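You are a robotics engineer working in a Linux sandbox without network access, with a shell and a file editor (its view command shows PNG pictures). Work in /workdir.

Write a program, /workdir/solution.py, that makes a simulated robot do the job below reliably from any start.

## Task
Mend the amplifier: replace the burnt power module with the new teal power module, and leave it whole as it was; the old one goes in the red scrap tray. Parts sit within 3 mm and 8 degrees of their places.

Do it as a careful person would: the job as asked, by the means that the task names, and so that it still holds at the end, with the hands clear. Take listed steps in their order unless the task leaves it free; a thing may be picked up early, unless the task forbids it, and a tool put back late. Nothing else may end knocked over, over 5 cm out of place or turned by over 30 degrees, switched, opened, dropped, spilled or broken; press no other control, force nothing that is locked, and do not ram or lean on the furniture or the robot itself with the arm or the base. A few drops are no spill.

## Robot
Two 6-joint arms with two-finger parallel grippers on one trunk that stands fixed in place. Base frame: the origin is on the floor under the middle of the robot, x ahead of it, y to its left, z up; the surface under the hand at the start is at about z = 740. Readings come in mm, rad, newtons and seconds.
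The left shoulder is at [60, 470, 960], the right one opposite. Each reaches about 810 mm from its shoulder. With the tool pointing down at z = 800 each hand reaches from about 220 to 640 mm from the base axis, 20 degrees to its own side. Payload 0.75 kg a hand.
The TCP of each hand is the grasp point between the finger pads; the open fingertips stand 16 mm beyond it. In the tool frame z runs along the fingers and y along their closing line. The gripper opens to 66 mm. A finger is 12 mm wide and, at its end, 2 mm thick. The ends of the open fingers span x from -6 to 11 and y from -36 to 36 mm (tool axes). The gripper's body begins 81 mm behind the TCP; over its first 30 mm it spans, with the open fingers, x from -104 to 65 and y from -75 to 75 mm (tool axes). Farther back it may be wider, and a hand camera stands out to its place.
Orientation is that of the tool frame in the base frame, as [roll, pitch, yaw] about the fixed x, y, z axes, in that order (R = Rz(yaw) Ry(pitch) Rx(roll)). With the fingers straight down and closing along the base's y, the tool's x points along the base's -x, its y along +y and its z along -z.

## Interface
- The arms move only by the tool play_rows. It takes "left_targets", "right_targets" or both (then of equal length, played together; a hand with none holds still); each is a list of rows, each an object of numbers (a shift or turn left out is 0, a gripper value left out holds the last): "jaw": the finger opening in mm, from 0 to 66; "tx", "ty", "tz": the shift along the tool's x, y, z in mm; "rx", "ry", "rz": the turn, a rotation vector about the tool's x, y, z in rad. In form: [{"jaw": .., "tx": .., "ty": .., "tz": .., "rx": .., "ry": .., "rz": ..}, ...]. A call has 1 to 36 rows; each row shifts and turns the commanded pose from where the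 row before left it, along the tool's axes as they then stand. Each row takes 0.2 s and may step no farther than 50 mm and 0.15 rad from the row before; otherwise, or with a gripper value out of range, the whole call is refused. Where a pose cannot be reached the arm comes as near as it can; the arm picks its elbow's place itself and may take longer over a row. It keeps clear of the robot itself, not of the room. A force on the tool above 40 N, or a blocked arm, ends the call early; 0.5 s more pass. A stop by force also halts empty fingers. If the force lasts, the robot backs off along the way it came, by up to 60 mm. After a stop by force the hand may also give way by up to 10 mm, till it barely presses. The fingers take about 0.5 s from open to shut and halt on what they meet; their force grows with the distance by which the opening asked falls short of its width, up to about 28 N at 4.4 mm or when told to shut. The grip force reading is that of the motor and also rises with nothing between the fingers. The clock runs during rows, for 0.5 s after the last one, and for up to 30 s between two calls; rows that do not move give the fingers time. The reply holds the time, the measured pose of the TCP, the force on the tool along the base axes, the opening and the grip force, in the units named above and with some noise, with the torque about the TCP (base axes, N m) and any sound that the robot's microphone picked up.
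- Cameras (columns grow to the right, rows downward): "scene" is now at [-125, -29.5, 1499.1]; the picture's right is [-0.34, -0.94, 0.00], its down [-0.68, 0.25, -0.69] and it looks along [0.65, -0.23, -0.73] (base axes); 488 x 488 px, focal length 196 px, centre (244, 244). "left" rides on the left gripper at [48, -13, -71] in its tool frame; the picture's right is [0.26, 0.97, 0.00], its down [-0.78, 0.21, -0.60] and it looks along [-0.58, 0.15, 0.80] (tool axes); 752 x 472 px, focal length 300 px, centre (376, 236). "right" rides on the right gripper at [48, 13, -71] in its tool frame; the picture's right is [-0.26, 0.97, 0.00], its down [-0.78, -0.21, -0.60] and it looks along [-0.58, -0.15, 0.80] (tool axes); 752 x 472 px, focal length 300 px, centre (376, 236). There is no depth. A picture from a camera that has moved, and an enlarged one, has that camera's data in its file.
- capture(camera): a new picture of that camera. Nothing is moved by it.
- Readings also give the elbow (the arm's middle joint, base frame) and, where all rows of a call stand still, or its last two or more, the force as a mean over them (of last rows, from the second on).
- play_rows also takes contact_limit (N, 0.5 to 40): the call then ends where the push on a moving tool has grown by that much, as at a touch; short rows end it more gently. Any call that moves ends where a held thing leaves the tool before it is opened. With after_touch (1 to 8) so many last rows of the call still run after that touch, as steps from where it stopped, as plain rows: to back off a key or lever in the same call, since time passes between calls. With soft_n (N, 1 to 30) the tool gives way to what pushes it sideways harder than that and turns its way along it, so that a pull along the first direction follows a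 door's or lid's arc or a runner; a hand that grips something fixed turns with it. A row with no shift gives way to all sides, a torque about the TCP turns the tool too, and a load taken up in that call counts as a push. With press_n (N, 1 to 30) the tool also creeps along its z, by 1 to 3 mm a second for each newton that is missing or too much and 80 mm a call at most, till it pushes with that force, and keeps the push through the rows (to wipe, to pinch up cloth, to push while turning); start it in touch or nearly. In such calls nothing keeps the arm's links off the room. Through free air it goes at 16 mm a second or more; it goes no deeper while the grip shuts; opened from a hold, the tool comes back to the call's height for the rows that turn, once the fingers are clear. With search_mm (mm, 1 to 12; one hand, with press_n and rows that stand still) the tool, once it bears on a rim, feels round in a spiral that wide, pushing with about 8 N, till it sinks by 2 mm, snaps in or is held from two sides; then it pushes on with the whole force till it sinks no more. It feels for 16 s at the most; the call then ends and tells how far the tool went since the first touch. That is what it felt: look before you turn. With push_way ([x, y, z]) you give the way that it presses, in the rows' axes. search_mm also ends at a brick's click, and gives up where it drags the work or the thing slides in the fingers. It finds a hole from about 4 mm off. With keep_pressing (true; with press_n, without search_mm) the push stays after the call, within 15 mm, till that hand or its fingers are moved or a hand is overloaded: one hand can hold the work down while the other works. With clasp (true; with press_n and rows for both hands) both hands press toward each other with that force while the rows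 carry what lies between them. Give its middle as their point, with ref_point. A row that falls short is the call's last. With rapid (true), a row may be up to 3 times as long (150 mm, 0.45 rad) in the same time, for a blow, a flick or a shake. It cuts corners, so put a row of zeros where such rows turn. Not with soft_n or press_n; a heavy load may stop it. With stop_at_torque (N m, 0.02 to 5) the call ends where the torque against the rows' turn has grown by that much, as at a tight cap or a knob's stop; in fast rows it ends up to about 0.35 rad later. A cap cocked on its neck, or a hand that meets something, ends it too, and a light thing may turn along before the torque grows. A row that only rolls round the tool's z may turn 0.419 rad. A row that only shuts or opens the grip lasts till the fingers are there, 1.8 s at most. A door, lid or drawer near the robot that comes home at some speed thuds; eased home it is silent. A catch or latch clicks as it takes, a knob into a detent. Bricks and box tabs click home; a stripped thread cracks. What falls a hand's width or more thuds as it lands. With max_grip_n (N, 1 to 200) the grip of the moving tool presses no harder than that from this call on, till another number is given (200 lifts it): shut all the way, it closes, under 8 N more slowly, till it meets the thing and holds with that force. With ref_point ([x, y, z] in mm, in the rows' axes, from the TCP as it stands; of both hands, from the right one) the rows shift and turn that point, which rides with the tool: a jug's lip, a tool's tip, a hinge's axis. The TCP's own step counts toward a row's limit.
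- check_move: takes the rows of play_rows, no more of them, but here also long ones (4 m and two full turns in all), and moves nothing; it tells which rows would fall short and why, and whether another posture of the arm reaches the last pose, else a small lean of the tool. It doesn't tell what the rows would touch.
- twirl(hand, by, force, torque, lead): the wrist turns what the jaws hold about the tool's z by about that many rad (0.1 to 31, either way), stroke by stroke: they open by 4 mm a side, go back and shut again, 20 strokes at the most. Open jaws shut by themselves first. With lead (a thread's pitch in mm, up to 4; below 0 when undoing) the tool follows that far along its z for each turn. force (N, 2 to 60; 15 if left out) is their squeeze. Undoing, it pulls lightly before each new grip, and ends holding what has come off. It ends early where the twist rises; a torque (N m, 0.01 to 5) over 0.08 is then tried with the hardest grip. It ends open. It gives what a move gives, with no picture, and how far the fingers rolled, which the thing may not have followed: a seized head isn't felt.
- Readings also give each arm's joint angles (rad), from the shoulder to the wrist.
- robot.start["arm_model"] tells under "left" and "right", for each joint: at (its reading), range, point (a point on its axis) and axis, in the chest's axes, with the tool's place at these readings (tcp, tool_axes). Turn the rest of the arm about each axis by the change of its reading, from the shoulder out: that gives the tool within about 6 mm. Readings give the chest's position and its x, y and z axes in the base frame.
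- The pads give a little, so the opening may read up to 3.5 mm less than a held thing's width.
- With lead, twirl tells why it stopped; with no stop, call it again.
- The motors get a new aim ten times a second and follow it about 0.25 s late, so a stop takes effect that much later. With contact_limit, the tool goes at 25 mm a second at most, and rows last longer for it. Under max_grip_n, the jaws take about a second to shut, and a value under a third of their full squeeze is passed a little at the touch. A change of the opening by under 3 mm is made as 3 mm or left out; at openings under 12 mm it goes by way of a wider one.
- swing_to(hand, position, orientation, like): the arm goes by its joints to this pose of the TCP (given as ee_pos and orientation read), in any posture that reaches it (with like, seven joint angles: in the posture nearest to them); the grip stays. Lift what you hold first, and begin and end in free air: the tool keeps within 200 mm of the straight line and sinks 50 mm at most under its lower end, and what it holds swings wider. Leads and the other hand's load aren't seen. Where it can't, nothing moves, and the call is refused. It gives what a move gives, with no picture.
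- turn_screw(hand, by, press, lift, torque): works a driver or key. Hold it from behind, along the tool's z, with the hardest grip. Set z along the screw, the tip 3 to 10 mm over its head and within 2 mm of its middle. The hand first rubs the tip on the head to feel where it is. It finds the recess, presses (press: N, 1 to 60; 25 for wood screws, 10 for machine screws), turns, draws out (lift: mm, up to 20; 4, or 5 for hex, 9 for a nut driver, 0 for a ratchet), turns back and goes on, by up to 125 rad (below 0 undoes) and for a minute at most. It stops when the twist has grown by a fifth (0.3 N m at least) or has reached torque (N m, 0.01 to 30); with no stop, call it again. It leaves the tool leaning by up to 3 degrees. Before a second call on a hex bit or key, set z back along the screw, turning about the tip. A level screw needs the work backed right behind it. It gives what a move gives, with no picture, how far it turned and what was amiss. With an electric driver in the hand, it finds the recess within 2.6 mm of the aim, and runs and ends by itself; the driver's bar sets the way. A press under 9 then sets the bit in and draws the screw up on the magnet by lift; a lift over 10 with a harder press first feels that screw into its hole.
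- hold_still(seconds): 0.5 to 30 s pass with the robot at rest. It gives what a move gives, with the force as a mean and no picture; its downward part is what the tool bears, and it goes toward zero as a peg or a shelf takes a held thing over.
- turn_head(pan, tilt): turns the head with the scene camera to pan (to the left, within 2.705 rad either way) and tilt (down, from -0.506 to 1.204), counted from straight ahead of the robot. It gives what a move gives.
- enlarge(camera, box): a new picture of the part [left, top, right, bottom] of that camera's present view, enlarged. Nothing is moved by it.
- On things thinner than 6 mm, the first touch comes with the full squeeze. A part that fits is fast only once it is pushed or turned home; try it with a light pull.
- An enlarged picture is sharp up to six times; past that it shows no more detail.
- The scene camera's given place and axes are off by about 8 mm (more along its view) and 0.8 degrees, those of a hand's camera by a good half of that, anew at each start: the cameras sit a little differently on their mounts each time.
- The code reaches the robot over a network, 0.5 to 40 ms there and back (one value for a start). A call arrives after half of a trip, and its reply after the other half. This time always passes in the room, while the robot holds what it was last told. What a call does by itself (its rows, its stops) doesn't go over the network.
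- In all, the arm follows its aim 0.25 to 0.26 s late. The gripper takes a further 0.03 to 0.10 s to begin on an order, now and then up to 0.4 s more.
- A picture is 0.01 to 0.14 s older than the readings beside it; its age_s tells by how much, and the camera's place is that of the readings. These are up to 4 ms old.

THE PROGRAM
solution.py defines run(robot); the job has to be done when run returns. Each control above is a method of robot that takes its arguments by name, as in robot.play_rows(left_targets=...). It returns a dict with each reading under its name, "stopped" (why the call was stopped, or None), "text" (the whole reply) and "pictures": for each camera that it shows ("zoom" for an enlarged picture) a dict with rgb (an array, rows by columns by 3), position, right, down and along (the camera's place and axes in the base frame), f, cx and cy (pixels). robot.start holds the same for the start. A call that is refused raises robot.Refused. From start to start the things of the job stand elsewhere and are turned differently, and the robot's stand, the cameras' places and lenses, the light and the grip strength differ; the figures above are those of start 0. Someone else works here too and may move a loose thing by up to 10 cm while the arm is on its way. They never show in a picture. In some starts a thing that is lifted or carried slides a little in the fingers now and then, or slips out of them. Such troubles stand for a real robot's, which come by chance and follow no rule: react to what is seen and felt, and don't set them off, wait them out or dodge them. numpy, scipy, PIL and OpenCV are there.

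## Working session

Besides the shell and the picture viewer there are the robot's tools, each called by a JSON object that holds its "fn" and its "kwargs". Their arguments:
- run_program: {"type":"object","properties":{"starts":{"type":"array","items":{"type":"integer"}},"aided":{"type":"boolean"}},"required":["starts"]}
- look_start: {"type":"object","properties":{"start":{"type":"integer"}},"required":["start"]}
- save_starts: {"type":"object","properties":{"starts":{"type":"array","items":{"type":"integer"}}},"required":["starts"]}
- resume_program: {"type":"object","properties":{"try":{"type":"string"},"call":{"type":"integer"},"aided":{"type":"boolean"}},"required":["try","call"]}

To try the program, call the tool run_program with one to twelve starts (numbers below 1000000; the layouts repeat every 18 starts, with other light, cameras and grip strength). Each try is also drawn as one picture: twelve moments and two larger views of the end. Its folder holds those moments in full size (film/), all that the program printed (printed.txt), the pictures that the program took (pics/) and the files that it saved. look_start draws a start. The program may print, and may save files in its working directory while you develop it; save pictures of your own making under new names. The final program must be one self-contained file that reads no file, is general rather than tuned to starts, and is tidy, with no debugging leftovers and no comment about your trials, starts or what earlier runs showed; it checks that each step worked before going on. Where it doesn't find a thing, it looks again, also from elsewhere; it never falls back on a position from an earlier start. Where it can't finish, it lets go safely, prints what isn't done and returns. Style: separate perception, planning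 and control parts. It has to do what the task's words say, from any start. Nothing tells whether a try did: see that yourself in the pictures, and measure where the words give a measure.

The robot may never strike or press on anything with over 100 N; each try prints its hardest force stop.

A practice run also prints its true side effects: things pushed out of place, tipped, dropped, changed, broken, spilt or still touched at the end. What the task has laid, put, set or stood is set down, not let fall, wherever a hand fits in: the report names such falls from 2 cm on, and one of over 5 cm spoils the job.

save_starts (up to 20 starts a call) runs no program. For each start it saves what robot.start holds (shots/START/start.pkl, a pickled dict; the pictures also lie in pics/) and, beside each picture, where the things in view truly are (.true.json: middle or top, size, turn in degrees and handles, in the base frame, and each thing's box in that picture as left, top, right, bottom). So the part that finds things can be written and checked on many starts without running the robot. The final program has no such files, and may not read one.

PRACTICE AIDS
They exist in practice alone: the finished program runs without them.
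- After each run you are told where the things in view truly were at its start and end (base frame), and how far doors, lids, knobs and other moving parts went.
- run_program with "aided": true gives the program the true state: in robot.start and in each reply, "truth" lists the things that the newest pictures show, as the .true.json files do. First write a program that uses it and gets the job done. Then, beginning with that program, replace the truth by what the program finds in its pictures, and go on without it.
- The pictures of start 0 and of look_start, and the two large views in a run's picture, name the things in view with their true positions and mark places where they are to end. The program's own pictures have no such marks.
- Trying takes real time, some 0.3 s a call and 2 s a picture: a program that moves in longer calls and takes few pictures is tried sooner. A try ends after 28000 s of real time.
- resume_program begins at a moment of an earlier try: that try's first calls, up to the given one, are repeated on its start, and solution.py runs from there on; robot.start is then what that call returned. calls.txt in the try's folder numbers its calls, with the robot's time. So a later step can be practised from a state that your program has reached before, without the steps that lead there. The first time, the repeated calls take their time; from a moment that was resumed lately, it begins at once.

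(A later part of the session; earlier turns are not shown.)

```bash
cd /workdir; cat src/00* src/10* src/20*
```

```text
"""Mends the amplifier: lid and heat sink off, burnt module into the scrap tray, new module in,
heat sink and lid back on. The right hand does the work; the left holds the case down."""
import contextlib
import dataclasses
import functools
import itertools

import cv2
import numpy as np
from scipy.optimize import least_squares
from scipy.spatial import ConvexHull
from scipy.spatial.transform import Rotation


# ---------------------------------------------------------------------------
# Geometry helpers (mm and rad; a pose is a 4 x 4 matrix)
# ---------------------------------------------------------------------------

EX, EY, EZ = np.eye(3)


def unit(v):
    v = np.asarray(v, float)
    return v / np.maximum(np.linalg.norm(v, axis=-1, keepdims=True), 1e-9)


def pose(shift=(0, 0, 0), turn=(0, 0, 0)):
    """The pose with this shift and this rotation vector."""
    out = np.eye(4)
    out[:3, :3] = cv2.Rodrigues(np.asarray(turn, float))[0]
    out[:3, 3] = shift
    return out


def flat(x, y, z, yaw=0.0):
    return pose((x, y, z), (0, 0, yaw))


def inverse(t):
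    out = np.eye(4)
    out[:3, :3] = t[:3, :3].T
    out[:3, 3] = -t[:3, :3].T @ t[:3, 3]
    return out


def carry(t, points):
    return np.asarray(points, float) @ t[:3, :3].T + t[:3, 3]


def turn_of(t):
    return Rotation.from_matrix(t[:3, :3]).as_rotvec()


def six(t):
    return np.r_[t[:3, 3], turn_of(t)]


def gap(goal, now):
    """Shift and turn from one pose to another, along the outer frame's axes."""
    return np.r_[goal[:3, 3] - now[:3, 3], turn_of(goal @ inverse(now))]


def yaw_of(t):
    return float(np.arctan2(t[1, 0] - t[0, 1], t[0, 0] + t[1, 1]))


def tilt_of(t):
    return float(np.arccos(np.clip(t[2, 2], -1, 1)))


def level(t):
    return flat(*t[:3, 3], yaw_of(t))


def twins(t):
    """The two poses that look alike for a thing that fits either way round."""
    return t, t @ flat(0, 0, 0, np.pi)


def twin_near(t, other):
    return min(twins(t), key=lambda twin: np.linalg.norm(turn_of(inverse(other) @ twin)))


def is_near(t, other, mm, degrees):
    change = six(inverse(other) @ twin_near(t, other))
    return np.linalg.norm(change[:3]) < mm and np.linalg.norm(change[3:]) < np.radians(degrees)


def raised(t, by):
    return shifted(t, EZ * by)


def wrap(angle, period=2 * np.pi):
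    return (angle + period / 2) % period - period / 2


def shifted(t, by):
    """The same pose, moved along the outer frame's axes."""
    out = t.copy()
    out[:3, 3] += by
    return out


def spread(shift_mm, turn_deg):
    """Six standard deviations of a pose."""
    return np.r_[np.broadcast_to(shift_mm, 3), np.radians(np.broadcast_to(turn_deg, 3))].astype(float)


def corners(low, high):
    return np.array(list(itertools.product(*zip(low, high))), float)


def between(start, end, count):
    """Evenly spaced poses on the straight way from one pose to another, the last one included."""
    turn = turn_of(inverse(start) @ end)
    return [shifted(start @ pose(turn=turn * k / count), (end - start)[:3, 3] * k / count) for k in range(1, count + 1)]


# ---------------------------------------------------------------------------
# Perception: fitting edge models to pictures
# ---------------------------------------------------------------------------

BRIGHT = np.array([1, 1, 1]) / 3.0     # colour steps across an edge, on log(r, g, b)
BLUE = np.array([-0.5, -1.5, 2.0])
RED = np.array([1.0, -1.0, 0.0])
TEAL = np.array([-1.0, 0.5, 0.5])
GREY = np.array([1.5, -3.0, 1.5])
ANY = np.zeros(3)                      # a step either way


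class Picture:
    """One camera picture with its lens data."""

    def __init__(self, data):
        self.rgb = np.asarray(data["rgb"])
        self.f, self.centre = float(data["f"]), np.array([data["cx"], data["cy"]], float)
        self.size = np.array(self.rgb.shape[1::-1])
        self.pose = np.eye(4)
        axes = np.column_stack([data["right"], data["down"], data["along"]])
        self.pose[:3, :3] = Rotation.from_matrix(axes).as_matrix()
        self.pose[:3, 3] = data["position"]
        self.plain = self.rgb.astype(np.float32)
        self.log = np.log(self.plain + 20)
        self._blurred = {}

    def blurred(self, sigma):
        if sigma not in self._blurred:
            self._blurred[sigma] = cv2.GaussianBlur(self.log, (0, 0), sigma)
        return self._blurred[sigma]

    def project(self, points):
        return self.centre + self.f * points[..., :2] / np.maximum(points[..., 2:], 1.0)

    def rays(self, pixels):
        xy = (np.asarray(pixels, float) - self.centre) / self.f
        return np.concatenate([xy, np.ones_like(xy[..., :1])], -1)

    def inside(self, pixels, margin=3):
        return np.all((pixels > margin) & (pixels < self.size - margin), -1)


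def sample(image, pixels):
    """The image's values at these places."""
    places = (pixels.reshape(-1, 2) - 0.5).astype(np.float32)
    count = len(places)
    places = np.resize(places, (count // 512 + 1, 512, 2))
    values = cv2.remap(image, places, None, cv2.INTER_LINEAR, borderMode=cv2.BORDER_REPLICATE)
    return values.reshape(-1, *image.shape[2:])[:count].reshape(*pixels.shape[:-1], *image.shape[2:])


class Solid:
    """A convex body that hides what is behind it."""

    def __init__(self, points):
        self.points = np.asarray(points, float)
        self.planes = np.unique(ConvexHull(self.points).equations.round(6), axis=0)

    def hides(self, eye, points):
        at_eye = self.planes[:, :3] @ eye + self.planes[:, 3]
        rate = (points - eye) @ self.planes[:, :3].T
        cross = -at_eye / np.where(np.abs(rate) < 1e-9, 1e-9, rate)
        enter = np.where(rate <= -1e-9, cross, 0).max(1)
        leave = np.where(rate > -1e-9, cross, 1).min(1)
        return np.maximum(enter, 0) < np.minimum(leave, 1)


def block(low, high):
    return Solid(corners(low, high))


class Shape:
    """A thing as its visible edges: points, each with the edge's direction, the side on which
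    its colour step falls, and the way that it has to face the camera, if any.
    Echoes are shifts after which many of the edges match again."""

    def __init__(self, step, echoes=()):
        self.step, self.echoes = step, echoes
        self.data = np.zeros((0, 5, 3))
        self.solids = []

    def _add(self, *columns):
        rows = np.stack(np.broadcast_arrays(*[np.asarray(c, float) for c in columns]), 1)
        self.data = np.concatenate([self.data, rows])

    def line(self, a, b, side, colour, facing=(0, 0, 0)):
        a, b = np.asarray(a, float), np.asarray(b, float)
        count = max(2, round(np.linalg.norm(b - a) / self.step))
        self._add(a + np.outer((np.arange(count) + 0.5) / count, b - a), unit(b - a), side, colour, facing)

    def rectangle(self, half_x, half_y, z, colour, corner=1.0):
        for s in (-1, 1):
            self.line((s * half_x, corner - half_y, z), (s * half_x, half_y - corner, z), s * EX, colour)
            self.line((corner - half_x, s * half_y, z), (half_x - corner, s * half_y, z), s * EY, colour)

    def circle(self, middle, radius, colour):
        angles = np.linspace(0, 2 * np.pi, max(12, round(2 * np.pi * radius / self.step)), endpoint=False)
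        out = np.column_stack([np.cos(angles), np.sin(angles), 0 * angles])
        self._add(middle + radius * out, np.cross(EZ, out), out, colour, (0, 0, 0))

    def visible(self, seen, screens=()):
        """The edge points in view when the thing has the pose `seen` in the camera's frame.
        Screens are (solids, pose in the camera's frame) of other things."""
        points, facing = self.data[:, 0], self.data[:, 4]
        to_eye = unit(inverse(seen)[:3, 3] - points)
        keep = (np.sum(facing * to_eye, 1) > 0.08) | ~facing.any(1)
        keep &= carry(seen, points)[:, 2] > 15
        for solids, at in [(self.solids, seen), *screens]:
            eye = inverse(at)[:3, 3]
            there = carry(inverse(at) @ seen, points + 0.6 * to_eye)
            for solid in solids:
                keep &= ~solid.hides(eye, there)
        return self.data[keep]


class Outline(Shape):
    """Boxes as their outlines, from whichever side they are seen."""

    def box(self, low, high, colour):
        middle, half = np.add(low, high) / 2, np.subtract(high, low) / 2
        for shown, hidden in itertools.permutations(np.vstack([np.eye(3), -np.eye(3)]), 2):
            along = np.cross(shown, hidden) * (half - 1)
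            if along.any():
                edge = middle + (shown + hidden) * half
                self.line(edge - along, edge + along, hidden, colour, shown)
        self.solids.append(block(np.add(low, 0.6), np.subtract(high, 0.6)))

    def visible(self, seen, screens=()):
        rows = super().visible(seen, screens)
        return rows[np.sum(rows[:, 2] * (inverse(seen)[:3, 3] - rows[:, 0]), 1) < 0]


def project_edges(picture, rows, turn, shift):
    """Places and normals in the picture (towards the falling side), for one pose or many."""
    points, along, side = (rows[:, k] @ np.swapaxes(turn, -1, -2) for k in range(3))
    points = points + shift[..., None, :]
    ray = points[..., :2] / np.maximum(points[..., 2:], 1.0)
    along, side = (v[..., :2] - ray * v[..., 2:] for v in (along, side))
    normal = unit(np.stack([-along[..., 1], along[..., 0]], -1))
    normal *= np.where(np.sum(normal * side, -1, keepdims=True) < 0, -1, 1)
    return points, picture.centre + picture.f * ray, normal


def step_strength(fall, colour):
    return np.where(colour.any(-1), np.sum(fall * colour, -1), np.abs(fall).max(-1) * 0.7)


def find_edges(picture, pixels, normal, colour, reach):
    """For each model point, how far along its normal the edge lies, and how clear that is."""
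    pitch = max(0.5, reach / 12)
    gap = max(2, round(1.0 / pitch))
    steps = np.arange(-round(reach / pitch) - gap - 2, round(reach / pitch) + gap + 3) * pitch
    tangent = normal[:, ::-1] * (1, -1)
    line = pixels[:, None] + steps[None, :, None] * normal[:, None]
    comb = np.stack([line + k * tangent[:, None] for k in (-2, 0, 2)])
    profile = sample(picture.log if pitch < 1 else picture.blurred(round(pitch)), comb).mean(0)
    strength = step_strength(profile[:, :-2 * gap] - profile[:, 2 * gap:], colour[:, None])
    offsets = steps[gap:-gap]
    peak = np.zeros(strength.shape, bool)
    peak[:, 2:-2] = (strength[:, 2:-2] >= strength[:, 1:-3]) & (strength[:, 2:-2] > strength[:, 3:-1])
    merit = np.tanh(strength / 0.35) * np.exp(-0.5 * (offsets / (0.7 * reach)) ** 2) * peak
    best = np.clip(merit.argmax(1), 2, len(offsets) - 3)
    index = np.arange(len(best))
    clear = np.clip((strength[index, best] - 0.03) / 0.12, 0, 1) * peak[index, best]
    if pitch >= 1:
        return offsets[best], clear
    profile = sample(picture.plain, comb).mean(0)
    fall = profile[:, :-2 * gap] - profile[:, 2 * gap:]
    near = best[:, None] + np.arange(-2, 3)
    height = np.sum(fall[index[:, None], near] * unit(fall[index, best])[:, None], -1)
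    slope, bend = height @ (np.arange(-2, 3) / 10), height @ (np.array([2, -1, -2, -1, 2]) / 7)
    return offsets[best] + pitch * np.clip(-slope / np.minimum(bend, -1e-3), -2, 2), clear


class Fit:
    """A pose in the camera's frame, the share of visible model points that lie on an edge, and their number."""

    def __init__(self, seen, share=0.0, count=0):
        self.seen, self.share, self.count = seen, share, count

    def merit(self):
        return self.share * np.sqrt(self.count)


def refine(views, seen, prior, sigma, screens=(), reaches=(12, 8, 5, 3, 3)):
    """Move the pose `seen` till the model lies on the pictures' edges.
    Views are (picture, shape), all taken from one place."""
    share, count = 0.0, 0
    for reach in reaches:
        found = []
        for picture, shape in views:
            rows = shape.visible(seen, screens)
            _, pixels, normal = project_edges(picture, rows, seen[:3, :3], seen[:3, 3])
            keep = picture.inside(pixels, reach + 2)
            if keep.any():
                offset, clear = find_edges(picture, pixels[keep], normal[keep], rows[keep, 3], reach)
                target = (pixels[keep] + offset[:, None] * normal[keep] - picture.centre) / picture.f
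                found.append((rows[keep, 0], normal[keep], target, clear, np.full(len(clear), picture.f)))
        if sum(len(part[0]) for part in found) < 12:
            return Fit(seen)
        local, normal, target, clear, focal = map(np.concatenate, zip(*found))
        for _ in range(4):
            points = carry(seen, local)
            ray = points[:, :2] / points[:, 2:]
            miss = focal * np.sum((target - ray) * normal, 1)
            pull = np.column_stack([normal, -np.sum(normal * ray, 1)]) * (focal / points[:, 2])[:, None] @ seen[:3, :3]
            jacobian = np.hstack([pull, np.cross(local, pull)])
            scale = reach / 4
            weight = clear / (1 + (miss / scale) ** 2) ** 2 / scale ** 2 * min(1.0, 100 / len(miss))
            step = np.linalg.solve(jacobian.T * weight @ jacobian + np.diag(sigma ** -2),
                                   jacobian.T @ (weight * miss) - six(inverse(prior) @ seen) / sigma ** 2)
            seen = seen @ pose(step[:3], step[3:])
        count = len(miss)
        share = float(np.mean(np.minimum(2 * clear, 1) * (np.abs(miss) < 1.3)))
    return Fit(seen, share, count)


def coarse_scores(picture, rows, poses, blur):
    """How well each of many poses lies on the blurred picture's edges."""
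    _, pixels, normal = project_edges(picture, rows, poses[:, :3, :3], poses[:, :3, 3])
    image = picture.blurred(blur)
    fall = sample(image, pixels - 1.3 * blur * normal) - sample(image, pixels + 1.3 * blur * normal)
    return np.mean(np.tanh(step_strength(fall, rows[:, 3]) / 0.4) * picture.inside(pixels), 1)


def search(picture, shape, guesses, sigma, screens=(), blur=4, tries=6):
    """The best fit among many guessed poses, of which the first is the likeliest."""
    rows = shape.visible(guesses[0], screens)
    if len(rows) < 12:
        return Fit(guesses[0])
    rows = rows[np.linspace(0, len(rows) - 1, min(len(rows), 120)).astype(int)]
    scores = coarse_scores(picture, rows, guesses, blur)
    starts = [0, *np.argsort(-scores)[:tries]]
    reaches = (3 * blur, 2 * blur, 5, 3, 3)
    fits = [refine([(picture, shape)], guesses[k], guesses[k], sigma, screens, reaches) for k in starts]
    best = max(fits, key=Fit.merit)
    for echo in shape.echoes * 3:
        guess = best.seen @ pose(echo)
        best = max(best, refine([(picture, shape)], guess, guess, sigma, screens, (5, 3, 3)), key=Fit.merit)
    return best


def scatter(sigma, count):
    """Small random poses with this spread; the first is no change."""
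    draws = np.random.default_rng(0).normal(size=(count, 6)) * sigma
    draws[0] = 0
    out = np.tile(np.eye(4), (count, 1, 1))
    out[:, :3, :3] = Rotation.from_rotvec(draws[:, 3:]).as_matrix()
    out[:, :3, 3] = draws[:, :3]
    return out
```

```bash
cd /workdir; cat src/30* src/35* src/40*
```

```text
# ---------------------------------------------------------------------------
# Perception: the shapes of the things
# ---------------------------------------------------------------------------

BODY, PLUG = ((-16, -22, -12.3), (16, 22, 0)), ((-4, -12, -20.3), (4, 12, -12.3))     # of a module


def finger_shape(opening):
    """The fingers in the tool's frame: their outlines as the hand camera sees them."""
    shape = Shape(1.5)
    for s in (-1, 1):
        tip, ridge, near, far, heel = (np.array([x, s * (y + opening / 2), z]) for x, y, z in (
            (8.55, 3.4, 12.4), (13.4, 13.35, -11), (4.8, 0, 16), (-2.1, 0, 16), (-18.65, 4.6, -30)))
        shape.line(tip, ridge, s * EY + EZ, -BRIGHT)
        shape.line(near, far, -s * EY, -BRIGHT)
        shape.line(far + 0.05 * (heel - far), heel, -s * EY, -BRIGHT)
    return shape


@functools.lru_cache(maxsize=None)
def finger_solids(opening):
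    blade = [(8.4, -0.6, 16.6), (8.4, 2.8, 16.6), (-2.7, -0.6, 16.6), (-2.7, 2.8, 16.6),
             (16, 3, -20), (16, 18, -20), (-34, 6.5, -70), (-34, 30, -70), (16, 30, -70), (16, 6.5, -70)]
    knuckle = [(x, y, z) for y in (6, 30) for x, z in ((12, -22), (19, -28), (24, -35), (26, -44), (24, -70), (0, -70))]
    return [Solid([(x, s * (y + opening / 2), z) for x, y, z in part]) for s in (-1, 1) for part in (blade, knuckle)]


def lid_shape():
    """Origin: the middle of the lid's top face."""
    shape = Shape(3)
    for s in (-1, 1):
        shape.line((s * 60, -81, 0), (s * 60, 81, 0), s * EX, BLUE, -s * EX)
        shape.line((-53, s * 88.1, 0), (53, s * 88.1, 0), s * EY, BLUE, -s * EY)
        shape.line((s * 59.6, -81, 0), (s * 59.6, 81, 0), s * EX, BRIGHT, s * EX)
        shape.line((-53, s * 87.4, 0), (53, s * 87.4, 0), s * EY, BRIGHT, s * EY)
        for k, e in itertools.product(range(6), (-1, 1)):
            y = s * (47.95 + 6 * k)
            shape.line((e * 42.1, y - 0.8, 0.47), (e * 42.1, y + 0.8, 0.47), e * EX, -BRIGHT)
            if k in (0, 5):
                shape.line((-40, y + e * 1.5, 0.47), (40, y + e * 1.5, 0.47), e * EY, -BRIGHT)
        shape.line((s * 7, -32, 22.8), (s * 7, 32, 22.8), s * EX + EZ / 2, -BRIGHT, -s * EX + EZ / 4)
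        shape.line((-4.5, s * 35.7, 23.5), (4.5, s * 35.7, 23.5), s * EY, -BRIGHT, -s * EY)
        shape.line((-5, s * 33.9, 0), (5, s * 33.9, 0), s * EY, -BRIGHT, s * EY)
    shape.solids = [block((-6, -35, 15), (6, 35, 22)), block((-5.5, 26, 0), (5.5, 33.5, 15)),
                    block((-5.5, -33.5, 0), (5.5, -26, 15))]
    return shape


def case_shape():
    """The open amplifier. Origin: the middle of its rim."""
    shape = Shape(3)
    for s in (-1, 1):
        shape.line((s * 60, -81, 0), (s * 60, 81, 0), s * EX, BLUE, -s * EX)
        shape.line((-53, s * 88, 0), (53, s * 88, 0), s * EY, BLUE, -s * EY)
        shape.line((s * 59.75, -81, 0), (s * 59.75, 81, 0), s * EX, ANY, s * EX)
        shape.line((-53, s * 87.65, 0), (53, s * 87.65, 0), s * EY, BRIGHT, s * EY)
        shape.line((s * 57, -80, 0), (s * 57, 80, 0), -s * EX, BRIGHT)
        shape.line((-52, s * 85, 0), (52, s * 85, 0), -s * EY, BRIGHT)
    return shape


def sink_shape():
    """Origin: the middle of the heat sink's underside. It mirrors what is round it."""
    shape = Shape(1.0, echoes=(6.3 * EX, -6.3 * EX))
    for s in (-1, 1):
        shape.line((-18.5, s * 38.1, 4), (18.5, s * 38.1, 4), s * EY, ANY)
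        for e in (-1, 1):
            shape.line((e * 20.05, s * 24, 4), (e * 20.05, s * 36.5, 4), e * EX, ANY)
        shape.circle((0, s * 31.1, 4), 2.7, ANY)
        shape.line((s * 19.85, -21, 20), (s * 19.85, 21, 20), s * EX, ANY, -s * EX)
    shape.step = 7
    for s, k in itertools.product((-1, 1), range(-3, 4)):
        shape.line((6.29 * k + s * 0.95, -21, 20), (6.29 * k + s * 0.95, 21, 20), s * EX, ANY)
    shape.solids = [block((-19.9, -22.9, 4), (19.9, 22.9, 19.5))]
    return shape


def new_module_shape():
    """Origin: the middle of the white label on top."""
    shape = Shape(1.2)
    shape.rectangle(15, 21, 0, -TEAL, 1.5)
    for s in (-1, 1):
        shape.line((s * 16, -20, -12.3), (s * 16, 20, -12.3), -EZ, TEAL, s * EX)
        shape.line((-14, s * 22, -12.3), (14, s * 22, -12.3), -EZ, TEAL, s * EY)
    return shape


def old_module_shape():
    """Origin: the middle of the scorched label on top."""
    shape = Shape(1.2)
    shape.rectangle(15, 21, 0, BRIGHT, 1.5)
    return shape


def fallen_module_shape(colour):
    """A module seen from the side or from below."""
    shape = Outline(1.2)
    shape.box(*BODY, colour)
    shape.step = 0.7
    shape.box(*PLUG, -BRIGHT)
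    return shape


def skin_shape():
    """Points on a module's faces, at which its colour is read."""
    shape = Shape(2)
    shape.rectangle(13, 19, 0, ANY)
    shape.rectangle(13, 19, -12.3, ANY)
    shape.rectangle(16, 22, -6, ANY, 14)
    shape.solids = [block(np.add(BODY[0], 0.1), np.subtract(BODY[1], 0.1))]
    return shape


def tray_shape():
    """The tray's outline on the mat. Origin: the middle of its rim."""
    shape = Shape(3)
    for s, (z, near) in itertools.product((-1, 1), ((0, -1), (-25, 1))):
        down = EZ * (z < 0)
        shape.line((s * 50, -48, z), (s * 50, 48, z), s * EX - down, RED, near * s * EX)
        shape.line((-38, s * 60, z), (38, s * 60, z), s * EY - down, RED, near * s * EY)
    return shape


def carrier_shape():
    """Origin: the middle of its top."""
    shape = Shape(3)
    shape.rectangle(28, 35, 0, GREY, 7)
    return shape


TABLE, RIM = 740.0, 800.0       # heights of the table and of the open case
PALE = (0.18, 0.17, 0.09)       # the tint of white and grey things


def tipped(axis, degrees):
    """A module turned about the middle of its body."""
    return flat(0, 0, -6) @ pose(turn=axis * np.radians(degrees)) @ flat(0, 0, 6)


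@dataclasses.dataclass(frozen=True, eq=False)
class Hold:
    """Where fingers from above can take a thing that lies in a certain way."""
    yaw: float              # 90 closes across the thing, 0 along it
    width: float
    height: float           # of the finger pads
    lie: np.ndarray = dataclasses.field(default_factory=pose)


@dataclasses.dataclass(frozen=True, eq=False)
class Thing:
    """What a thing looks like and how it is handled. Its x runs across it, its y along it."""
    name: str
    shape: Shape
    half: tuple             # of its outline from above
    height: float           # of its origin above what it stands on
    boxes: tuple            # its body, as (low, high) corners
    tints: tuple = ()       # log(red / green) and log(blue / green) less the mat's, and their spread
    fallen: Shape = None    # how a module looks from the side or from below
    seat: tuple = None      # where its origin belongs in the case
    entry: float = 0.0      # how far above that it first meets its seat
    holds: tuple = ()       # the first is the one in which it is seated

    def solids(self):
        return [block(np.add(low, 0.6), np.subtract(high, 0.6)) for low, high in self.boxes]

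    def corners(self):
        return np.vstack([corners(*box) for box in self.boxes])

    @property
    def is_module(self):
        return self.fallen is not None

    @property
    def levels(self):
        """The heights at which its origin is looked for: on the table and at its seat."""
        heights = [TABLE + self.height] + ([RIM + self.seat[2]] if self.seat else [])
        return heights if np.ptp(heights) > 20 else heights[:1]

    def shape_from(self, eye):
        """The shape that it shows to a camera at this place in its frame."""
        return self.fallen if self.is_module and unit(eye)[2] < 0.35 else self.shape

    def seated(self, case, above=0.0):
        return case @ flat(*np.add(self.seat, EZ * above))


def open_box(half_x, half_y, depth, wall, floor):
    low, high = np.array([-half_x, -half_y, -depth]), np.array([half_x, half_y, 0])
    return ((low, (half_x, half_y, floor - depth)), (low, (wall - half_x, half_y, 0)), (low, (half_x, wall - half_y, 0)),
            ((half_x - wall, -half_y, -depth), high), ((-half_x, half_y - wall, -depth), high))


MODULE = dict(half=(16, 22), height=20.3, boxes=(BODY, PLUG), seat=(0, -28, -27.4), entry=8, holds=(
    Hold(90, 32, -6), Hold(0, 44, -6),
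    *(Hold(*how, tipped(EY, 180)) for how in ((0, 44, 0), (90, 32, 0), (0, 24, 9.5))),
    *(Hold(*how, tipped(EY, side)) for how in ((0, 44, -6), (90, 12.3, 7)) for side in (90, -90)),
    *(Hold(90, 32, -6, tipped(EX, side)) for side in (90, -90))))
NEW = Thing("the new module", new_module_shape(), tints=(PALE, (-0.8, 0.15, 0.4)), fallen=fallen_module_shape(TEAL), **MODULE)
OLD = Thing("the burnt module", old_module_shape(), tints=(PALE, (0.42, -0.02, 0.2)), fallen=fallen_module_shape(ANY), **MODULE)
SINK = Thing("the heat sink", sink_shape(), (20, 38), 0, (((-20, -38, 0), (20, 38, 4)), ((-20, -23, 0), (20, 23, 20))),
             ((*PALE[:2], 0.2),), seat=(0, -28, -27.6), entry=10, holds=(Hold(90, 40, 12.5), Hold(0, 46, 15)))
LID = Thing("the lid", lid_shape(), (60, 88), 8.4, (((-60, -88, -8.4), (60, 88, 0)), ((-7, -36, 0), (7, 36, 24))),
            ((0.05, 0.32, 0.1),), seat=(0, 0, 2.0), entry=6, holds=(Hold(90, 14, 12.5),))
CASE = Thing("the amplifier", case_shape(), (60, 88), 60, (
    *open_box(60, 88, 60, 3, 10),
    ((-42, 30, -50), (42, 77, -19)), ((-73, -80, -45), (-60, 80, -15)),                     # transformer, knobs
    ((-3, -62, -50), (3, -56, -28)), ((-3, 0, -50), (3, 6, -28)), ((-7, -43, -50), (7, -13, -40))))     # posts, socket
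TRAY_DEPTH = 22
TRAY = Thing("the scrap tray", tray_shape(), (50, 60), 26, open_box(50, 60, 26, 5, 4), ((1.3, 0, 0.4),))
CARRIER = Thing("the carrier", carrier_shape(), (28, 35), 12, (((-28, -35, -12), (28, 35, 0)),), (PALE,))


# ---------------------------------------------------------------------------
# Perception: finding things
# ---------------------------------------------------------------------------

CELL = 2.5                  # of top views
PAPER = (0.2, 0.12, 0.11)   # its tint
LIKELY, SURE, CERTAIN = 0.45, 0.7, 0.88     # shares of a model's edges that are seen
SKIN = skin_shape()
BENCH = ((200, -630), (660, 170))           # where things may lie
# Ways to lie: the pose from an upright guess, how far that may be off, and how far the fit may stray
UPRIGHT = [(np.eye(4), spread((5, 5, 4), (1.5, 1.5, 5)), spread((15, 15, 12), (3, 3, 15)))]
LEANING = [(np.eye(4), spread(3, (15, 20, 10)), spread((10, 10, 6), 30))]
FALLEN = [(flat(0, 0, 0, np.radians(yaw)) @ tipped(axis, degrees), spread(5, 8), spread(12, 15))
          for axis, degrees, yaws in ((EY, 180, 45), (EY, 90, 360), (EX, 90, 360)) for yaw in range(0, yaws, 45)]


def tints(rgb):
    log = np.log(rgb + 8.0)
    return log[..., [0, 2]] - log[..., 1:2]


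def mat_tint(picture):
    """The commonest tint of a picture's lighter parts."""
    green = picture.plain[..., 1]
    values = tints(picture.plain)[green > 0.6 * np.percentile(green, 80)]
    counts, reds, blues = np.histogram2d(*values.T, bins=60, range=[(-0.7, 0.5), (-0.9, 0.3)])
    red, blue = np.unravel_index(cv2.GaussianBlur(counts, (0, 0), 1).argmax(), counts.shape)
    return np.median(values[np.abs(values - (reds[red], blues[blue])).max(1) < 0.07], 0)


@functools.lru_cache(maxsize=None)
def outline_kernel(half_x, half_y, yaw):
    """Rewards the inside of a turned rectangle and punishes a band round it."""
    reach = int((np.hypot(half_x, half_y) + 12) / CELL)
    x, y = np.mgrid[-reach:reach + 1, -reach:reach + 1] * CELL
    out = np.maximum(abs(x * np.cos(yaw) + y * np.sin(yaw)) - half_x, abs(y * np.cos(yaw) - x * np.sin(yaw)) - half_y)
    inside, band = out < 0, (out > 1) & (out < 10)
    return (inside / inside.sum() - band / band.sum()).astype(np.float32)


class View:
    """A picture, its camera's pose in the room, the mat's tint in it, and what hides parts of it."""

    def __init__(self, picture, place, mat, screens=()):
        self.picture, self.place, self.mat, self.screens = picture, place, mat, list(screens)

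    def hide(self, thing, at):
        self.screens.append((thing.solids, inverse(self.place) @ at))

    def locate(self, thing, guess, slack, trust=None):
        """Fit a thing near a guessed pose in the room, which may be off by `slack`."""
        prior = inverse(self.place) @ guess
        pixels = self.picture.f * slack[0] / max(np.linalg.norm(prior[:3, 3]), 50)
        blur = int(np.clip(round(pixels / 4), 2, 6))
        trust = 2 * slack if trust is None else trust
        shape = thing.shape_from(inverse(prior)[:3, 3])
        fit = search(self.picture, shape, prior @ scatter(slack, 2500), trust, self.screens, blur)
        fit.pose = self.place @ fit.seen
        if thing.is_module and not self.has_colour(thing, fit.seen):
            fit.share = 0.0
        fit.sure = fit.share > SURE and fit.count > 0.13 * len(shape.data)
        fit.certain, fit.rank = fit.sure and fit.share > CERTAIN, fit.share + fit.sure
        return fit

    def has_colour(self, module, seen):
        """Tells the modules apart: the burnt one is brown all over, the new one nowhere."""
        pixels = self.picture.project(carry(seen, SKIN.visible(seen, self.screens)[:, 0]))
        colours = tints(sample(self.picture.plain, pixels)) - self.mat
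        return 2 * np.sum((colours[:, 0] - colours[:, 1] > 0.17) == (module is OLD)) > len(pixels)

    def top_view(self, height, area):
        """A grid over an area of a level plane: its points, their tints, and which of them are in view."""
        (x0, y0), (x1, y1) = area
        x, y = np.mgrid[x0:x1:CELL, y0:y1:CELL]
        points = np.stack([x, y, np.full_like(x, height)], -1)
        local = carry(inverse(self.place), points)
        pixels = self.picture.project(local)
        seen = self.picture.inside(pixels, 1) & (local[..., 2] > 10)
        for solids, at in self.screens:
            for solid in solids:
                seen &= ~solid.hides(inverse(at)[:3, 3], carry(inverse(at), local).reshape(-1, 3)).reshape(seen.shape)
        colours = sample(cv2.GaussianBlur(self.picture.plain, (0, 0), 0.8), pixels)
        glaring = (colours[..., :1] > 245) & (colours[..., 1:2] > 200)
        return points, np.where(glaring, PALE[:2], tints(colours) - self.mat), seen

    def candidates(self, thing, height, area, count):
        """Level poses at which the colours match the thing's outline, the likeliest first."""
        border = np.hypot(*thing.half) + 10
        points, colours, seen = self.top_view(height, (np.subtract(area[0], border), np.add(area[1], border)))
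        likes = [np.exp(-0.5 * (np.linalg.norm(colours - tint[:2], axis=-1) / tint[2]) ** 4) for tint in thing.tints]
        like = np.max(likes, 0) if likes else np.linalg.norm(colours, axis=-1) > 0.15
        like = np.where(seen, like, 0.3).astype(np.float32)
        yaws = np.radians(np.arange(-90, 90, 7.5))
        scores = np.array([cv2.filter2D(like, -1, outline_kernel(*thing.half, yaw)) for yaw in yaws])
        best = scores.max(0) * np.all((points[..., :2] > area[0]) & (points[..., :2] < area[1]), -1)
        for _ in range(count):
            cell = np.unravel_index(best.argmax(), best.shape)
            if best[cell] < 0.25:
                return
            yield flat(*points[cell], yaws[scores[(slice(None), *cell)].argmax()])
            best[np.linalg.norm(points - points[cell], axis=-1) < 1.5 * min(thing.half)] = 0

    def fits_at(self, thing, way, height, area):
        """Fits of the thing, lying in this way at this height; they end with one that is certain."""
        for guess in self.candidates(thing, height, area, 5):
            fit = max((self.locate(thing, guess @ lie, *how) for lie, *how in way), key=lambda fit: fit.rank)
            fit.level = height
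            if abs(fit.pose[2, 3] - height) < 0.08 * np.linalg.norm(fit.seen[:3, 3]) + 10 and fit.share > LIKELY:
                yield fit
                if fit.certain:
                    return

    def sightings(self, thing, area):
        """Fits of the thing in this area, the best first."""
        fits = []
        for way in [UPRIGHT] + [LEANING] * bool(thing.seat) + [FALLEN] * thing.is_module:
            if not any(fit.certain for fit in fits):
                fits += [fit for height in thing.levels for fit in self.fits_at(thing, way, height, area)]
        return sorted(fits, key=lambda fit: -fit.rank)

    def places(self, thing):
        """Rough places of the thing anywhere on the bench, with the height taken as known."""
        eye = self.place[:3, 3]
        for fit in self.sightings(thing, BENCH)[:3]:
            ray = fit.pose[:3, 3] - eye
            yield flat(*(eye + ray * (fit.level - eye[2]) / ray[2]), wrap(yaw_of(fit.pose), np.pi))

    def spot(self, thing, guess, reach=140, slack=None):
        """The thing's pose, at the guessed place or round it; None if it is not seen."""
        if slack is None:
            slack = spread(3, (1.5, 1.5, 3)) if thing.seat else spread((3, 3, 0.7), (0.25, 0.25, 3))
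        fits = [self.locate(thing, guess, slack, 3 * slack)]
        if reach and not fits[0].certain:
            fits += self.sightings(thing, (guess[:2, 3] - reach, guess[:2, 3] + reach))
        best = max(fits, key=lambda fit: fit.rank)
        return twin_near(best.pose, guess) if best.sure else None

    def bare_mat(self):
        """A grid over the bench: where it shows bare mat, and where the dark grey robot is in the way."""
        points, colours, seen = self.top_view(TABLE, BENCH)
        colours = cv2.medianBlur(colours.astype(np.float32), 3)
        bare = seen & (np.linalg.norm(colours, axis=-1) < 0.13)
        light = sample(self.picture.plain[..., 1], self.picture.project(carry(inverse(self.place), points)))
        robot = (np.linalg.norm(colours - PALE[:2], axis=-1) < 0.12) & (light < 0.65 * np.median(light[bare]))
        robot = cv2.morphologyEx(robot.astype(np.uint8), cv2.MORPH_OPEN, np.ones((3, 3)))
        return points, bare, cv2.dilate(robot, np.ones((9, 9))) > 0

    def backdrop(self, area):
        """The two ends of the foot of a large pale thing that stands behind the work, if there is one."""
        points, colours, seen = self.top_view(TABLE, area)
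        pale = seen & (np.linalg.norm(colours - PAPER[:2], axis=-1) < PAPER[2])
        _, labels, stats, _ = cv2.connectedComponentsWithStats(pale.astype(np.uint8))
        far = [k for k in np.unique(labels[-12:]) if k and stats[k, cv2.CC_STAT_WIDTH] * CELL > 120]
        if not far:
            return None
        cells = points[np.isin(labels, far)][:, :2]
        hull = ConvexHull(cells)
        ends = cells[hull.simplices[hull.equations[:, 0] < -0.8]]
        lengths = np.linalg.norm(ends[:, 0] - ends[:, 1], axis=1)
        if not len(ends) or lengths.max() < 60:
            return None
        first, last = sorted(ends[lengths.argmax()], key=lambda end: end[1])
        along = unit(last - first)
        front = cells[(cells - first) @ (along[1], -along[0]) < 25]
        return first + along * ((front - first) @ along).min(), first + along * ((front - first) @ along).max()
```

```bash
cd /workdir; cat src/45* src/50* src/52* src/54*
```

```text
# ---------------------------------------------------------------------------
# Perception: the cameras
# ---------------------------------------------------------------------------

def frame_round(lens, points):
    """The box of the picture that holds these points, or None if it is nearly the whole."""
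    pixels = np.clip(lens.project(points), 0, lens.size)
    part = max((np.ptp(pixels, axis=0) / lens.size).max(), 0.2)
    if part > 0.8:
        return None
    half = part * lens.size / 2
    middle = np.clip((pixels.min(0) + pixels.max(0)) / 2, half, lens.size - half)
    return [int(round(v)) for v in (*(middle - half), *(middle + half))]


class Camera:
    def __init__(self, robot, name):
        self.robot, self.name = robot, name
        self.lens = Picture(robot.start["pictures"][name])

    def picture(self, place, points=None):
        """A new picture; enlarged round these points in the room, if any are given."""
        box = None if points is None else frame_round(self.lens, carry(inverse(place), points))
        if box is None:
            return Picture(self.robot.capture(camera=self.name)["pictures"][self.name])
        return Picture(self.robot.enlarge(camera=self.name, box=box)["pictures"]["zoom"])


class Head(Camera):
    """The scene camera: it sees the whole bench, but roughly."""

    def __init__(self, robot):
        super().__init__(robot, "scene")
        self.place = self.lens.pose
        self.grid, self.bare = None, False

    def look(self):
        (x0, y0), (x1, y1) = BENCH
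        picture = self.picture(self.place, corners((x0 - 20, y0 - 10, TABLE), (x1 + 20, y1 + 10, TABLE)))
        return View(picture, self.place, mat_tint(picture))

    def map_mat(self, view):
        """Note where the mat is bare; what the robot hides stays as it was last seen."""
        self.grid, bare, hidden = view.bare_mat()
        self.bare = bare | (hidden & self.bare)

    def correct(self, seen, true):
        self.place = shifted(self.place, (true - seen)[:3, 3] * (1, 1, 0))


class Eye(Camera):
    """The camera on a hand. Its place on the hand is measured on the fingers' outlines."""

    def __init__(self, robot, arm):
        super().__init__(robot, arm.side)
        self.arm = arm
        self.mount = inverse(arm.read_pose) @ self.lens.pose
        self.mat = mat_tint(self.lens)

    def look(self, points=None):
        place = self.arm.tool @ self.mount
        fingers = (finger_solids(round(self.arm.opening)), inverse(self.mount))
        return View(self.picture(place, points), place, self.mat, [fingers])

    def fit_mount(self, views):
        """Takes (picture, opening) pairs; tells whether the fingers were seen in them."""
        given, views = inverse(self.mount), [(picture, finger_shape(opening)) for picture, opening in views]
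        rough = search(*views[-1], given @ scatter(spread(5, 0.3), 4000), spread(10, 0.5), blur=5)
        fit = refine(views, rough.seen, given, spread(4, 0.3), reaches=(5, 3, 3, 2))
        if fit.share > SURE:
            self.mount = inverse(fit.seen)
        return fit.share > SURE


def fit_offsets(chain, sightings, height):
    """From sightings (read angles, pose in the tool's frame) of one thing that lies level at a
    known height: the joints' offsets, the thing's pose, and the worst miss in mm."""
    def misses(x):
        gaps = [gap(flat(x[6], x[7], height, x[8]), chain.forward(angles + x[:6])[0] @ seen) for angles, seen in sightings]
        return np.r_[(np.array(gaps) / spread(0.6, 0.2)).ravel(), x[:6] / np.radians([0.3, 1.5, 2, 3, 3, 3])]

    first = chain.forward(sightings[0][0])[0] @ sightings[0][1]
    start = np.r_[np.zeros(6), first[:2, 3], yaw_of(first)]
    best = least_squares(misses, start, loss="soft_l1", f_scale=2.0, x_scale=[0.01] * 6 + [1, 1, 0.01])
    return best.x[:6], flat(best.x[6], best.x[7], height, best.x[8]), 0.6 * np.abs(best.fun[:-6]).max()


# ---------------------------------------------------------------------------
# Planning: the arm's kinematics
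# ---------------------------------------------------------------------------

LEVER = np.array([1, 1, 1, 100, 100, 100.0])     # mm that a unit of each part of a gap counts as
DOWN = np.diag([-1.0, 1, -1, 1])


def pointing_down(position, yaw, lean=0):
    """The tool's pose with the fingers down. At yaw 0 they close along y; they lean about that line (degrees)."""
    return flat(*position, np.radians(yaw)) @ DOWN @ pose(turn=(0, np.radians(lean), 0))


class Chain:
    """An arm's six moving joints."""

    def __init__(self, model, chest):
        self.moving = [k for k, axis in enumerate(model["axis"]) if np.any(axis)]
        self.at, self.range, axes, points = (
            np.array(model[key], float)[self.moving] for key in ("at", "range", "axis", "point"))
        self.axes, self.points = unit(axes), points + chest
        self.tool = pose(np.add(model["tcp"], chest), Rotation.from_matrix(np.transpose(model["tool_axes"])).as_rotvec())

    def forward(self, angles):
        """The tool's pose and its Jacobian."""
        link, axes, points = np.eye(4), [], []
        for axis, point, change in zip(self.axes, self.points, angles - self.at):
            axes.append(link[:3, :3] @ axis)
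            points.append(carry(link, point))
            turn = pose(turn=axis * change)
            link = link @ shifted(turn, point - carry(turn, point))
        tool = link @ self.tool
        return tool, np.vstack([np.cross(axes, tool[:3, 3] - np.array(points)).T, np.transpose(axes)])

    def solve(self, goal, angles):
        """Joint angles near the given ones that give this pose, or None."""
        for _ in range(40):
            tool, jacobian = self.forward(angles)
            miss = gap(goal, tool)
            if np.abs(miss * LEVER).max() < 0.005:
                return angles if np.all((angles > self.range[:, 0]) & (angles < self.range[:, 1])) else None
            step = np.linalg.lstsq(jacobian, miss, rcond=None)[0]
            angles = angles + step / max(1.0, np.abs(step).max() / 0.3)
        return None

    def ease(self, goal):
        """How freely the arm moves at this pose (mm/rad): little if it is stretched, folded or at a joint's end."""
        angles = self.solve(goal, self.at)
        if angles is None or np.abs(angles[:, None] - self.range).min() < 0.06:
            return 0.0
        return np.linalg.svd(self.forward(angles)[1] * LEVER[:, None], compute_uv=False).min()
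# ---------------------------------------------------------------------------
# Planning: what stands where
# ---------------------------------------------------------------------------

FIXTURES = (((-500, -900, 0), (1200, 900, TABLE)),      # the table
            ((-500, -900, 0), (170, 900, 833)),         # the robot's platform
            ((-500, -900, 0), (1200, -645, 1500)))      # the wall
GRIPPER = (((-30, -75, -111), (30, 75, -81)), ((-104, -26, -130), (65, 26, -81)),
           ((35, -32, -95), (65, 32, -60)), ((-45, -45, -220), (45, 45, -111)))
PARTS = (LID, SINK, OLD, NEW)


def wire(points, pitch):
    """Points along the edges of the convex body with these corners."""
    edges = {pair for face in ConvexHull(points).simplices for pair in itertools.combinations(sorted(face), 2)}
    out = np.vstack([np.linspace(points[a], points[b], int(np.linalg.norm(points[a] - points[b]) / pitch) + 2)
                     for a, b in edges])
    return out[np.unique(np.round(out / pitch * 2), axis=0, return_index=True)[1]]


@functools.lru_cache(maxsize=None)
def hand_points(opening):
    return np.vstack([wire(solid.points, 5) for solid in finger_solids(opening)] + [wire(corners(*box), 25) for box in GRIPPER])


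def box_distance(points, low, high):
    out = np.maximum(low - points, points - high)
    return (np.linalg.norm(np.maximum(out, 0), axis=1) + np.minimum(out.max(1), 0)).min()


class Room:
    """The last known poses of the things."""

    def __init__(self):
        self.poses = {}
        self.fixtures = [(np.eye(4), box) for box in FIXTURES]

    def add_backdrop(self, first, last):
        """A board that leans back from the line between these two points of the table."""
        along = last - first
        at = flat(*first, TABLE, np.arctan2(-along[0], along[1])) @ pose(turn=(0, np.radians(18), 0))
        self.fixtures.append((at, ((0, -10, 0), (100, np.linalg.norm(along) + 10, 290))))

    def is_home(self, part, mm=4, degrees=6):
        return part in self.poses and is_near(self.poses[part], part.seated(self.poses[CASE]), mm, degrees)

    def is_aside(self, part):
        outline = carry(self.poses[part], wire(part.corners, 10))
        return not self.is_in(part, CASE) and self.clearance(outline, part, fixtures=False) > 8

    def is_in(self, thing, vessel):
        x, y, z = (inverse(self.poses[vessel]) @ self.poses[thing])[:3, 3]
        return abs(x) < vessel.half[0] and abs(y) < vessel.half[1] and z < 15

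    def update(self, thing, at):
        """Note a pose; what is fitted to the thing has moved with it."""
        if thing is LID and self.is_home(LID) and abs(at[2, 3] - self.poses[LID][2, 3]) < 5:
            self.update(CASE, at @ inverse(LID.seated(np.eye(4))))
        elif thing is CASE:
            self.poses.update({part: part.seated(at) for part in PARTS if self.is_home(part)})
        self.poses[thing] = at

    def clearance(self, points, but=None, fixtures=True):
        boxes = [(at, box) for thing, at in self.poses.items() if thing is not but for box in thing.boxes]
        return min(box_distance(carry(inverse(at), points), *box) for at, box in boxes + self.fixtures * fixtures)

    def skyline(self):
        return max([RIM] + [carry(at, thing.corners)[:, 2].max() for thing, at in self.poses.items()])


# ---------------------------------------------------------------------------
# Planning: routes, viewpoints, grasps and free places
# ---------------------------------------------------------------------------

HOVER = 35          # how far from a grasp the hand stops to look
EASY = 20           # the arm's ease that fine work needs
PAD = (2.8, 0, 9)   # the middle of the finger pads in the tool's frame


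class Trouble(Exception):
    """A step did not work."""


@dataclasses.dataclass
class Grasp:
    tool: np.ndarray    # the tool's pose in the thing's frame
    width: float
    opening: float
    fits_case: bool     # whether the thing can be seated in this grasp
    rest: np.ndarray    # the thing's pose over a floor when it is set down, as near upright as the hand can turn it


def heading(tool):
    """The tool's turn about the vertical, counted from the middle of the right wrist's range."""
    return wrap(yaw_of(tool @ DOWN) - np.pi / 4)


def cruising(room, points, tool):
    """The pose, raised if need be till the hand and its load are well above all things."""
    return raised(tool, max(0.0, room.skyline() + 22 - carry(tool, points)[:, 2].min()))


def plan_route(room, chain, points, here, goal):
    """Up, across and down; across in a lane nearer to the robot if need be. None if there is no free way.
    `points` outline the hand and its load."""
    move = gap(goal, here)
    if np.linalg.norm(move[:2]) < 12 and np.linalg.norm(move[3:]) < 0.2:
        return [goal]
    for extra, inward in sorted(itertools.product((0, 30, 60, 90), (0, 50, 100, 150, 200, 250)), key=sum):
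        first, last = (raised(cruising(room, points, end), extra) for end in (here, goal))
        lane = max(first[0, 3], last[0, 3]) - inward
        enter, leave = (shifted(end, EX * min(0, lane - end[0, 3])) for end in (first, last))
        middle = min(twins(between(enter, leave, 2)[0]), key=lambda twin: abs(2 * heading(twin) - heading(first) - heading(last)))
        stops = [here, first, enter, middle, leave, last, goal]
        steps = [first] + [step for start, end in zip(stops[1:5], stops[2:6]) for step in between(start, end, 5)]
        clear = [room.clearance(carry(step, points)) for step in steps]
        if (min(clear) > max(0, min(12, clear[0] - 1, clear[-1] - 1))
                and all(chain.solve(step, chain.at) is not None for step in steps)):
            return [end for start, end in zip(stops, stops[1:]) if not np.allclose(start, end)]
    return None


def is_workable(room, chain, points, tool, margin, but=None, ease=12):
    return (room.clearance(carry(tool, points), but) > margin
            and chain.ease(tool) > ease and chain.ease(raised(cruising(room, points, tool), 15)) > 10)


def plan_viewpoints(room, chain, points, at, back):
    """Tool poses from which the hand camera sees a place, `back` mm short of it."""
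    for height, yaw in itertools.product((75, 130), (90, 45, 0, 135, -45)):
        tool = cruising(room, points, pointing_down(at[:3, 3] + EZ * height, yaw) @ pose((back, 0, 0)))
        if is_workable(room, chain, points, tool, 15):
            yield tool


def grasp_of(thing, hold, flip, lean, spare):
    """With the hand flipped and leaning by these degrees. From a lean of 45 to the opposite one is a quarter turn."""
    pads = pointing_down(EZ * hold.height, hold.yaw + flip, lean)
    rest = hold.lie
    if abs(lean) == 45:
        rest = min(rest, pose(turn=pads[:3, 1] * np.radians(-2 * lean)) @ rest, key=lambda lie: round(tilt_of(lie)))
    points = carry(rest, thing.corners)
    return Grasp(inverse(hold.lie) @ pads @ pose(np.negative(PAD)), hold.width, hold.width + spare,
                 fits_case=hold is thing.holds[0] and abs(lean) <= 15,
                 rest=shifted(rest, -np.r_[points[:, :2].mean(0), points[:, 2].min()]))


@functools.lru_cache(maxsize=None)
def grasps_of(thing):
    """All grasps of a thing, each with a cost. The new module has to be turned upright if it has toppled."""
    costs = []
    for hold, flip, lean, spare in itertools.product(thing.holds, (0, 180), (0, 15, -15, 30, -30, 45, -45), (14, 8)):
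        grasp = grasp_of(thing, hold, flip, lean, spare)
        cost = abs(lean) / 2 + 3 * (14 - spare) + 20 * (hold.width < 30) + (0 if thing.is_module else flip)
        costs.append((cost + 100 * tilt_of(grasp.rest) * (thing is NEW), grasp))
    return costs


def plan_seat(room, chain, thing, grasp):
    """The thing's pose in the case's frame if it can be seated in this grasp, else None.
    Lid and heat sink go back the way round they were."""
    case = room.poses[CASE]
    seats = twins(thing.seated(np.eye(4)))[:1 + thing.is_module] * grasp.fits_case
    for seat in sorted(seats, key=lambda seat: abs(heading(case @ seat @ grasp.tool))):
        if is_workable(room, chain, hand_points(grasp.opening), case @ seat @ grasp.tool, 1, thing, EASY):
            return seat
    return None


def can_take(room, chain, thing, at, grasp, margin=2.3, ease=EASY):
    ends = (at @ grasp.tool @ pose((0, 0, -back)) for back in (0, HOVER))
    return (tilt_of(at @ grasp.tool @ DOWN) < 0.9
            and all(is_workable(room, chain, hand_points(grasp.opening), end, margin, thing, ease) for end in ends))


def plan_grasp(room, chain, thing):
    """The best grasp of a thing where it lies; if possible, one in which it can be seated."""
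    at = room.poses[thing]

    def cost(option):
        tool = at @ option[1].tool
        return option[0] + np.degrees(tilt_of(tool @ DOWN)) + abs(np.degrees(heading(tool))) / 10

    options = [grasp for _, grasp in sorted(grasps_of(thing), key=cost)]
    direct = [grasp for grasp in options if plan_seat(room, chain, thing, grasp) is not None]
    for grasps, margin, ease in ((direct, 2.3, EASY), (direct, 2.3, 15), (options, 2.3, EASY), (options, 0.5, 12)):
        for grasp in grasps:
            if can_take(room, chain, thing, at, grasp, margin, ease):
                return grasp
    raise Trouble(f"the fingers cannot get at {thing.name}")


def plan_drag(room, chain, thing):
    """For a thing that is hemmed in: the shut fingertips on top of it, and a shift to where it can be taken."""
    at, outline = room.poses[thing], wire(thing.corners, 4)
    points = carry(at, thing.corners)
    top = points[points[:, 2] > points[:, 2].max() - 3].mean(0)
    for distance, angle in itertools.product((20, 35, 50), np.radians(range(0, 360, 30))):
        shift = distance * np.array([np.cos(angle), np.sin(angle), 0])
        if (all(room.clearance(carry(shifted(at, shift * k + 4 * EZ), outline), thing) > -2 for k in (0.5, 1))
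                and any(can_take(room, chain, thing, shifted(at, shift), grasp, 1, 12) for _, grasp in grasps_of(thing))):
            for tool in (pointing_down(top + 16 * EZ, yaw) for yaw in (90, 45, 0, 135)):
                if all(is_workable(room, chain, hand_points(0), shifted(tool, shift * k), 1, thing) for k in (0, 1)):
                    return tool, shift
    raise Trouble(f"{thing.name} is hemmed in")


def resting_on(floor, grasp):
    """The pose of a held thing on a place, the way round in which it is easier to set down."""
    return min((twin @ grasp.rest for twin in twins(floor)), key=lambda at: abs(heading(at @ grasp.tool)))


def plan_parking(room, chain, thing, grasp, grid, bare):
    """Poses for a held thing; first those from which the next grasp seats it, or turns it further upright."""
    places = [resting_on(floor, grasp) for floor in itertools.islice(free_places(room, chain, thing, grid, bare), 300)]
    if tilt_of(grasp.rest) < 1:
        sequels = [sequel for _, sequel in grasps_of(thing) if plan_seat(room, chain, thing, sequel) is not None]
    else:
        sequels = [sequel for _, sequel in grasps_of(thing) if tilt_of(sequel.rest) < tilt_of(grasp.rest) - 1]
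    yield from (at for at in places if any(can_take(room, chain, thing, at, sequel, ease=EASY + 3) for sequel in sequels))
    yield from places


def free_places(room, chain, thing, grid, bare):
    """Places for a thing on bare mat, away from the amplifier; the roomiest first."""
    bare = cv2.distanceTransform(np.pad(bare, 1).astype(np.uint8), cv2.DIST_L2, 5)[1:-1, 1:-1] * CELL
    reach = np.linalg.norm(grid[..., :2] - chain.points[1][:2], axis=-1)
    away = np.linalg.norm(grid[..., :2] - room.poses[CASE][:2, 3], axis=-1)
    options = []
    for yaw, half in ((0, thing.half), (-np.pi / 2, thing.half[::-1])):
        footprint = np.ones([2 * int(side / CELL) + 1 for side in half], np.uint8)
        spare = cv2.erode(bare.astype(np.float32), footprint, borderValue=0)
        merit = np.minimum(spare, 55) - np.abs(reach - 380) / 12 - away / 60
        allowed = (spare > 12) & (reach > 260) & (away > 150 + max(half))
        options += [(merit[i, j], flat(*grid[i, j], yaw))
                    for i, j in np.argwhere(allowed[::4, ::4]) * 4]
    options.sort(key=lambda option: -option[0])
    outline = wire(thing.corners, 10) + EZ * thing.height
    return (floor for _, floor in options if room.clearance(carry(floor, outline), fixtures=False) > 12)
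```

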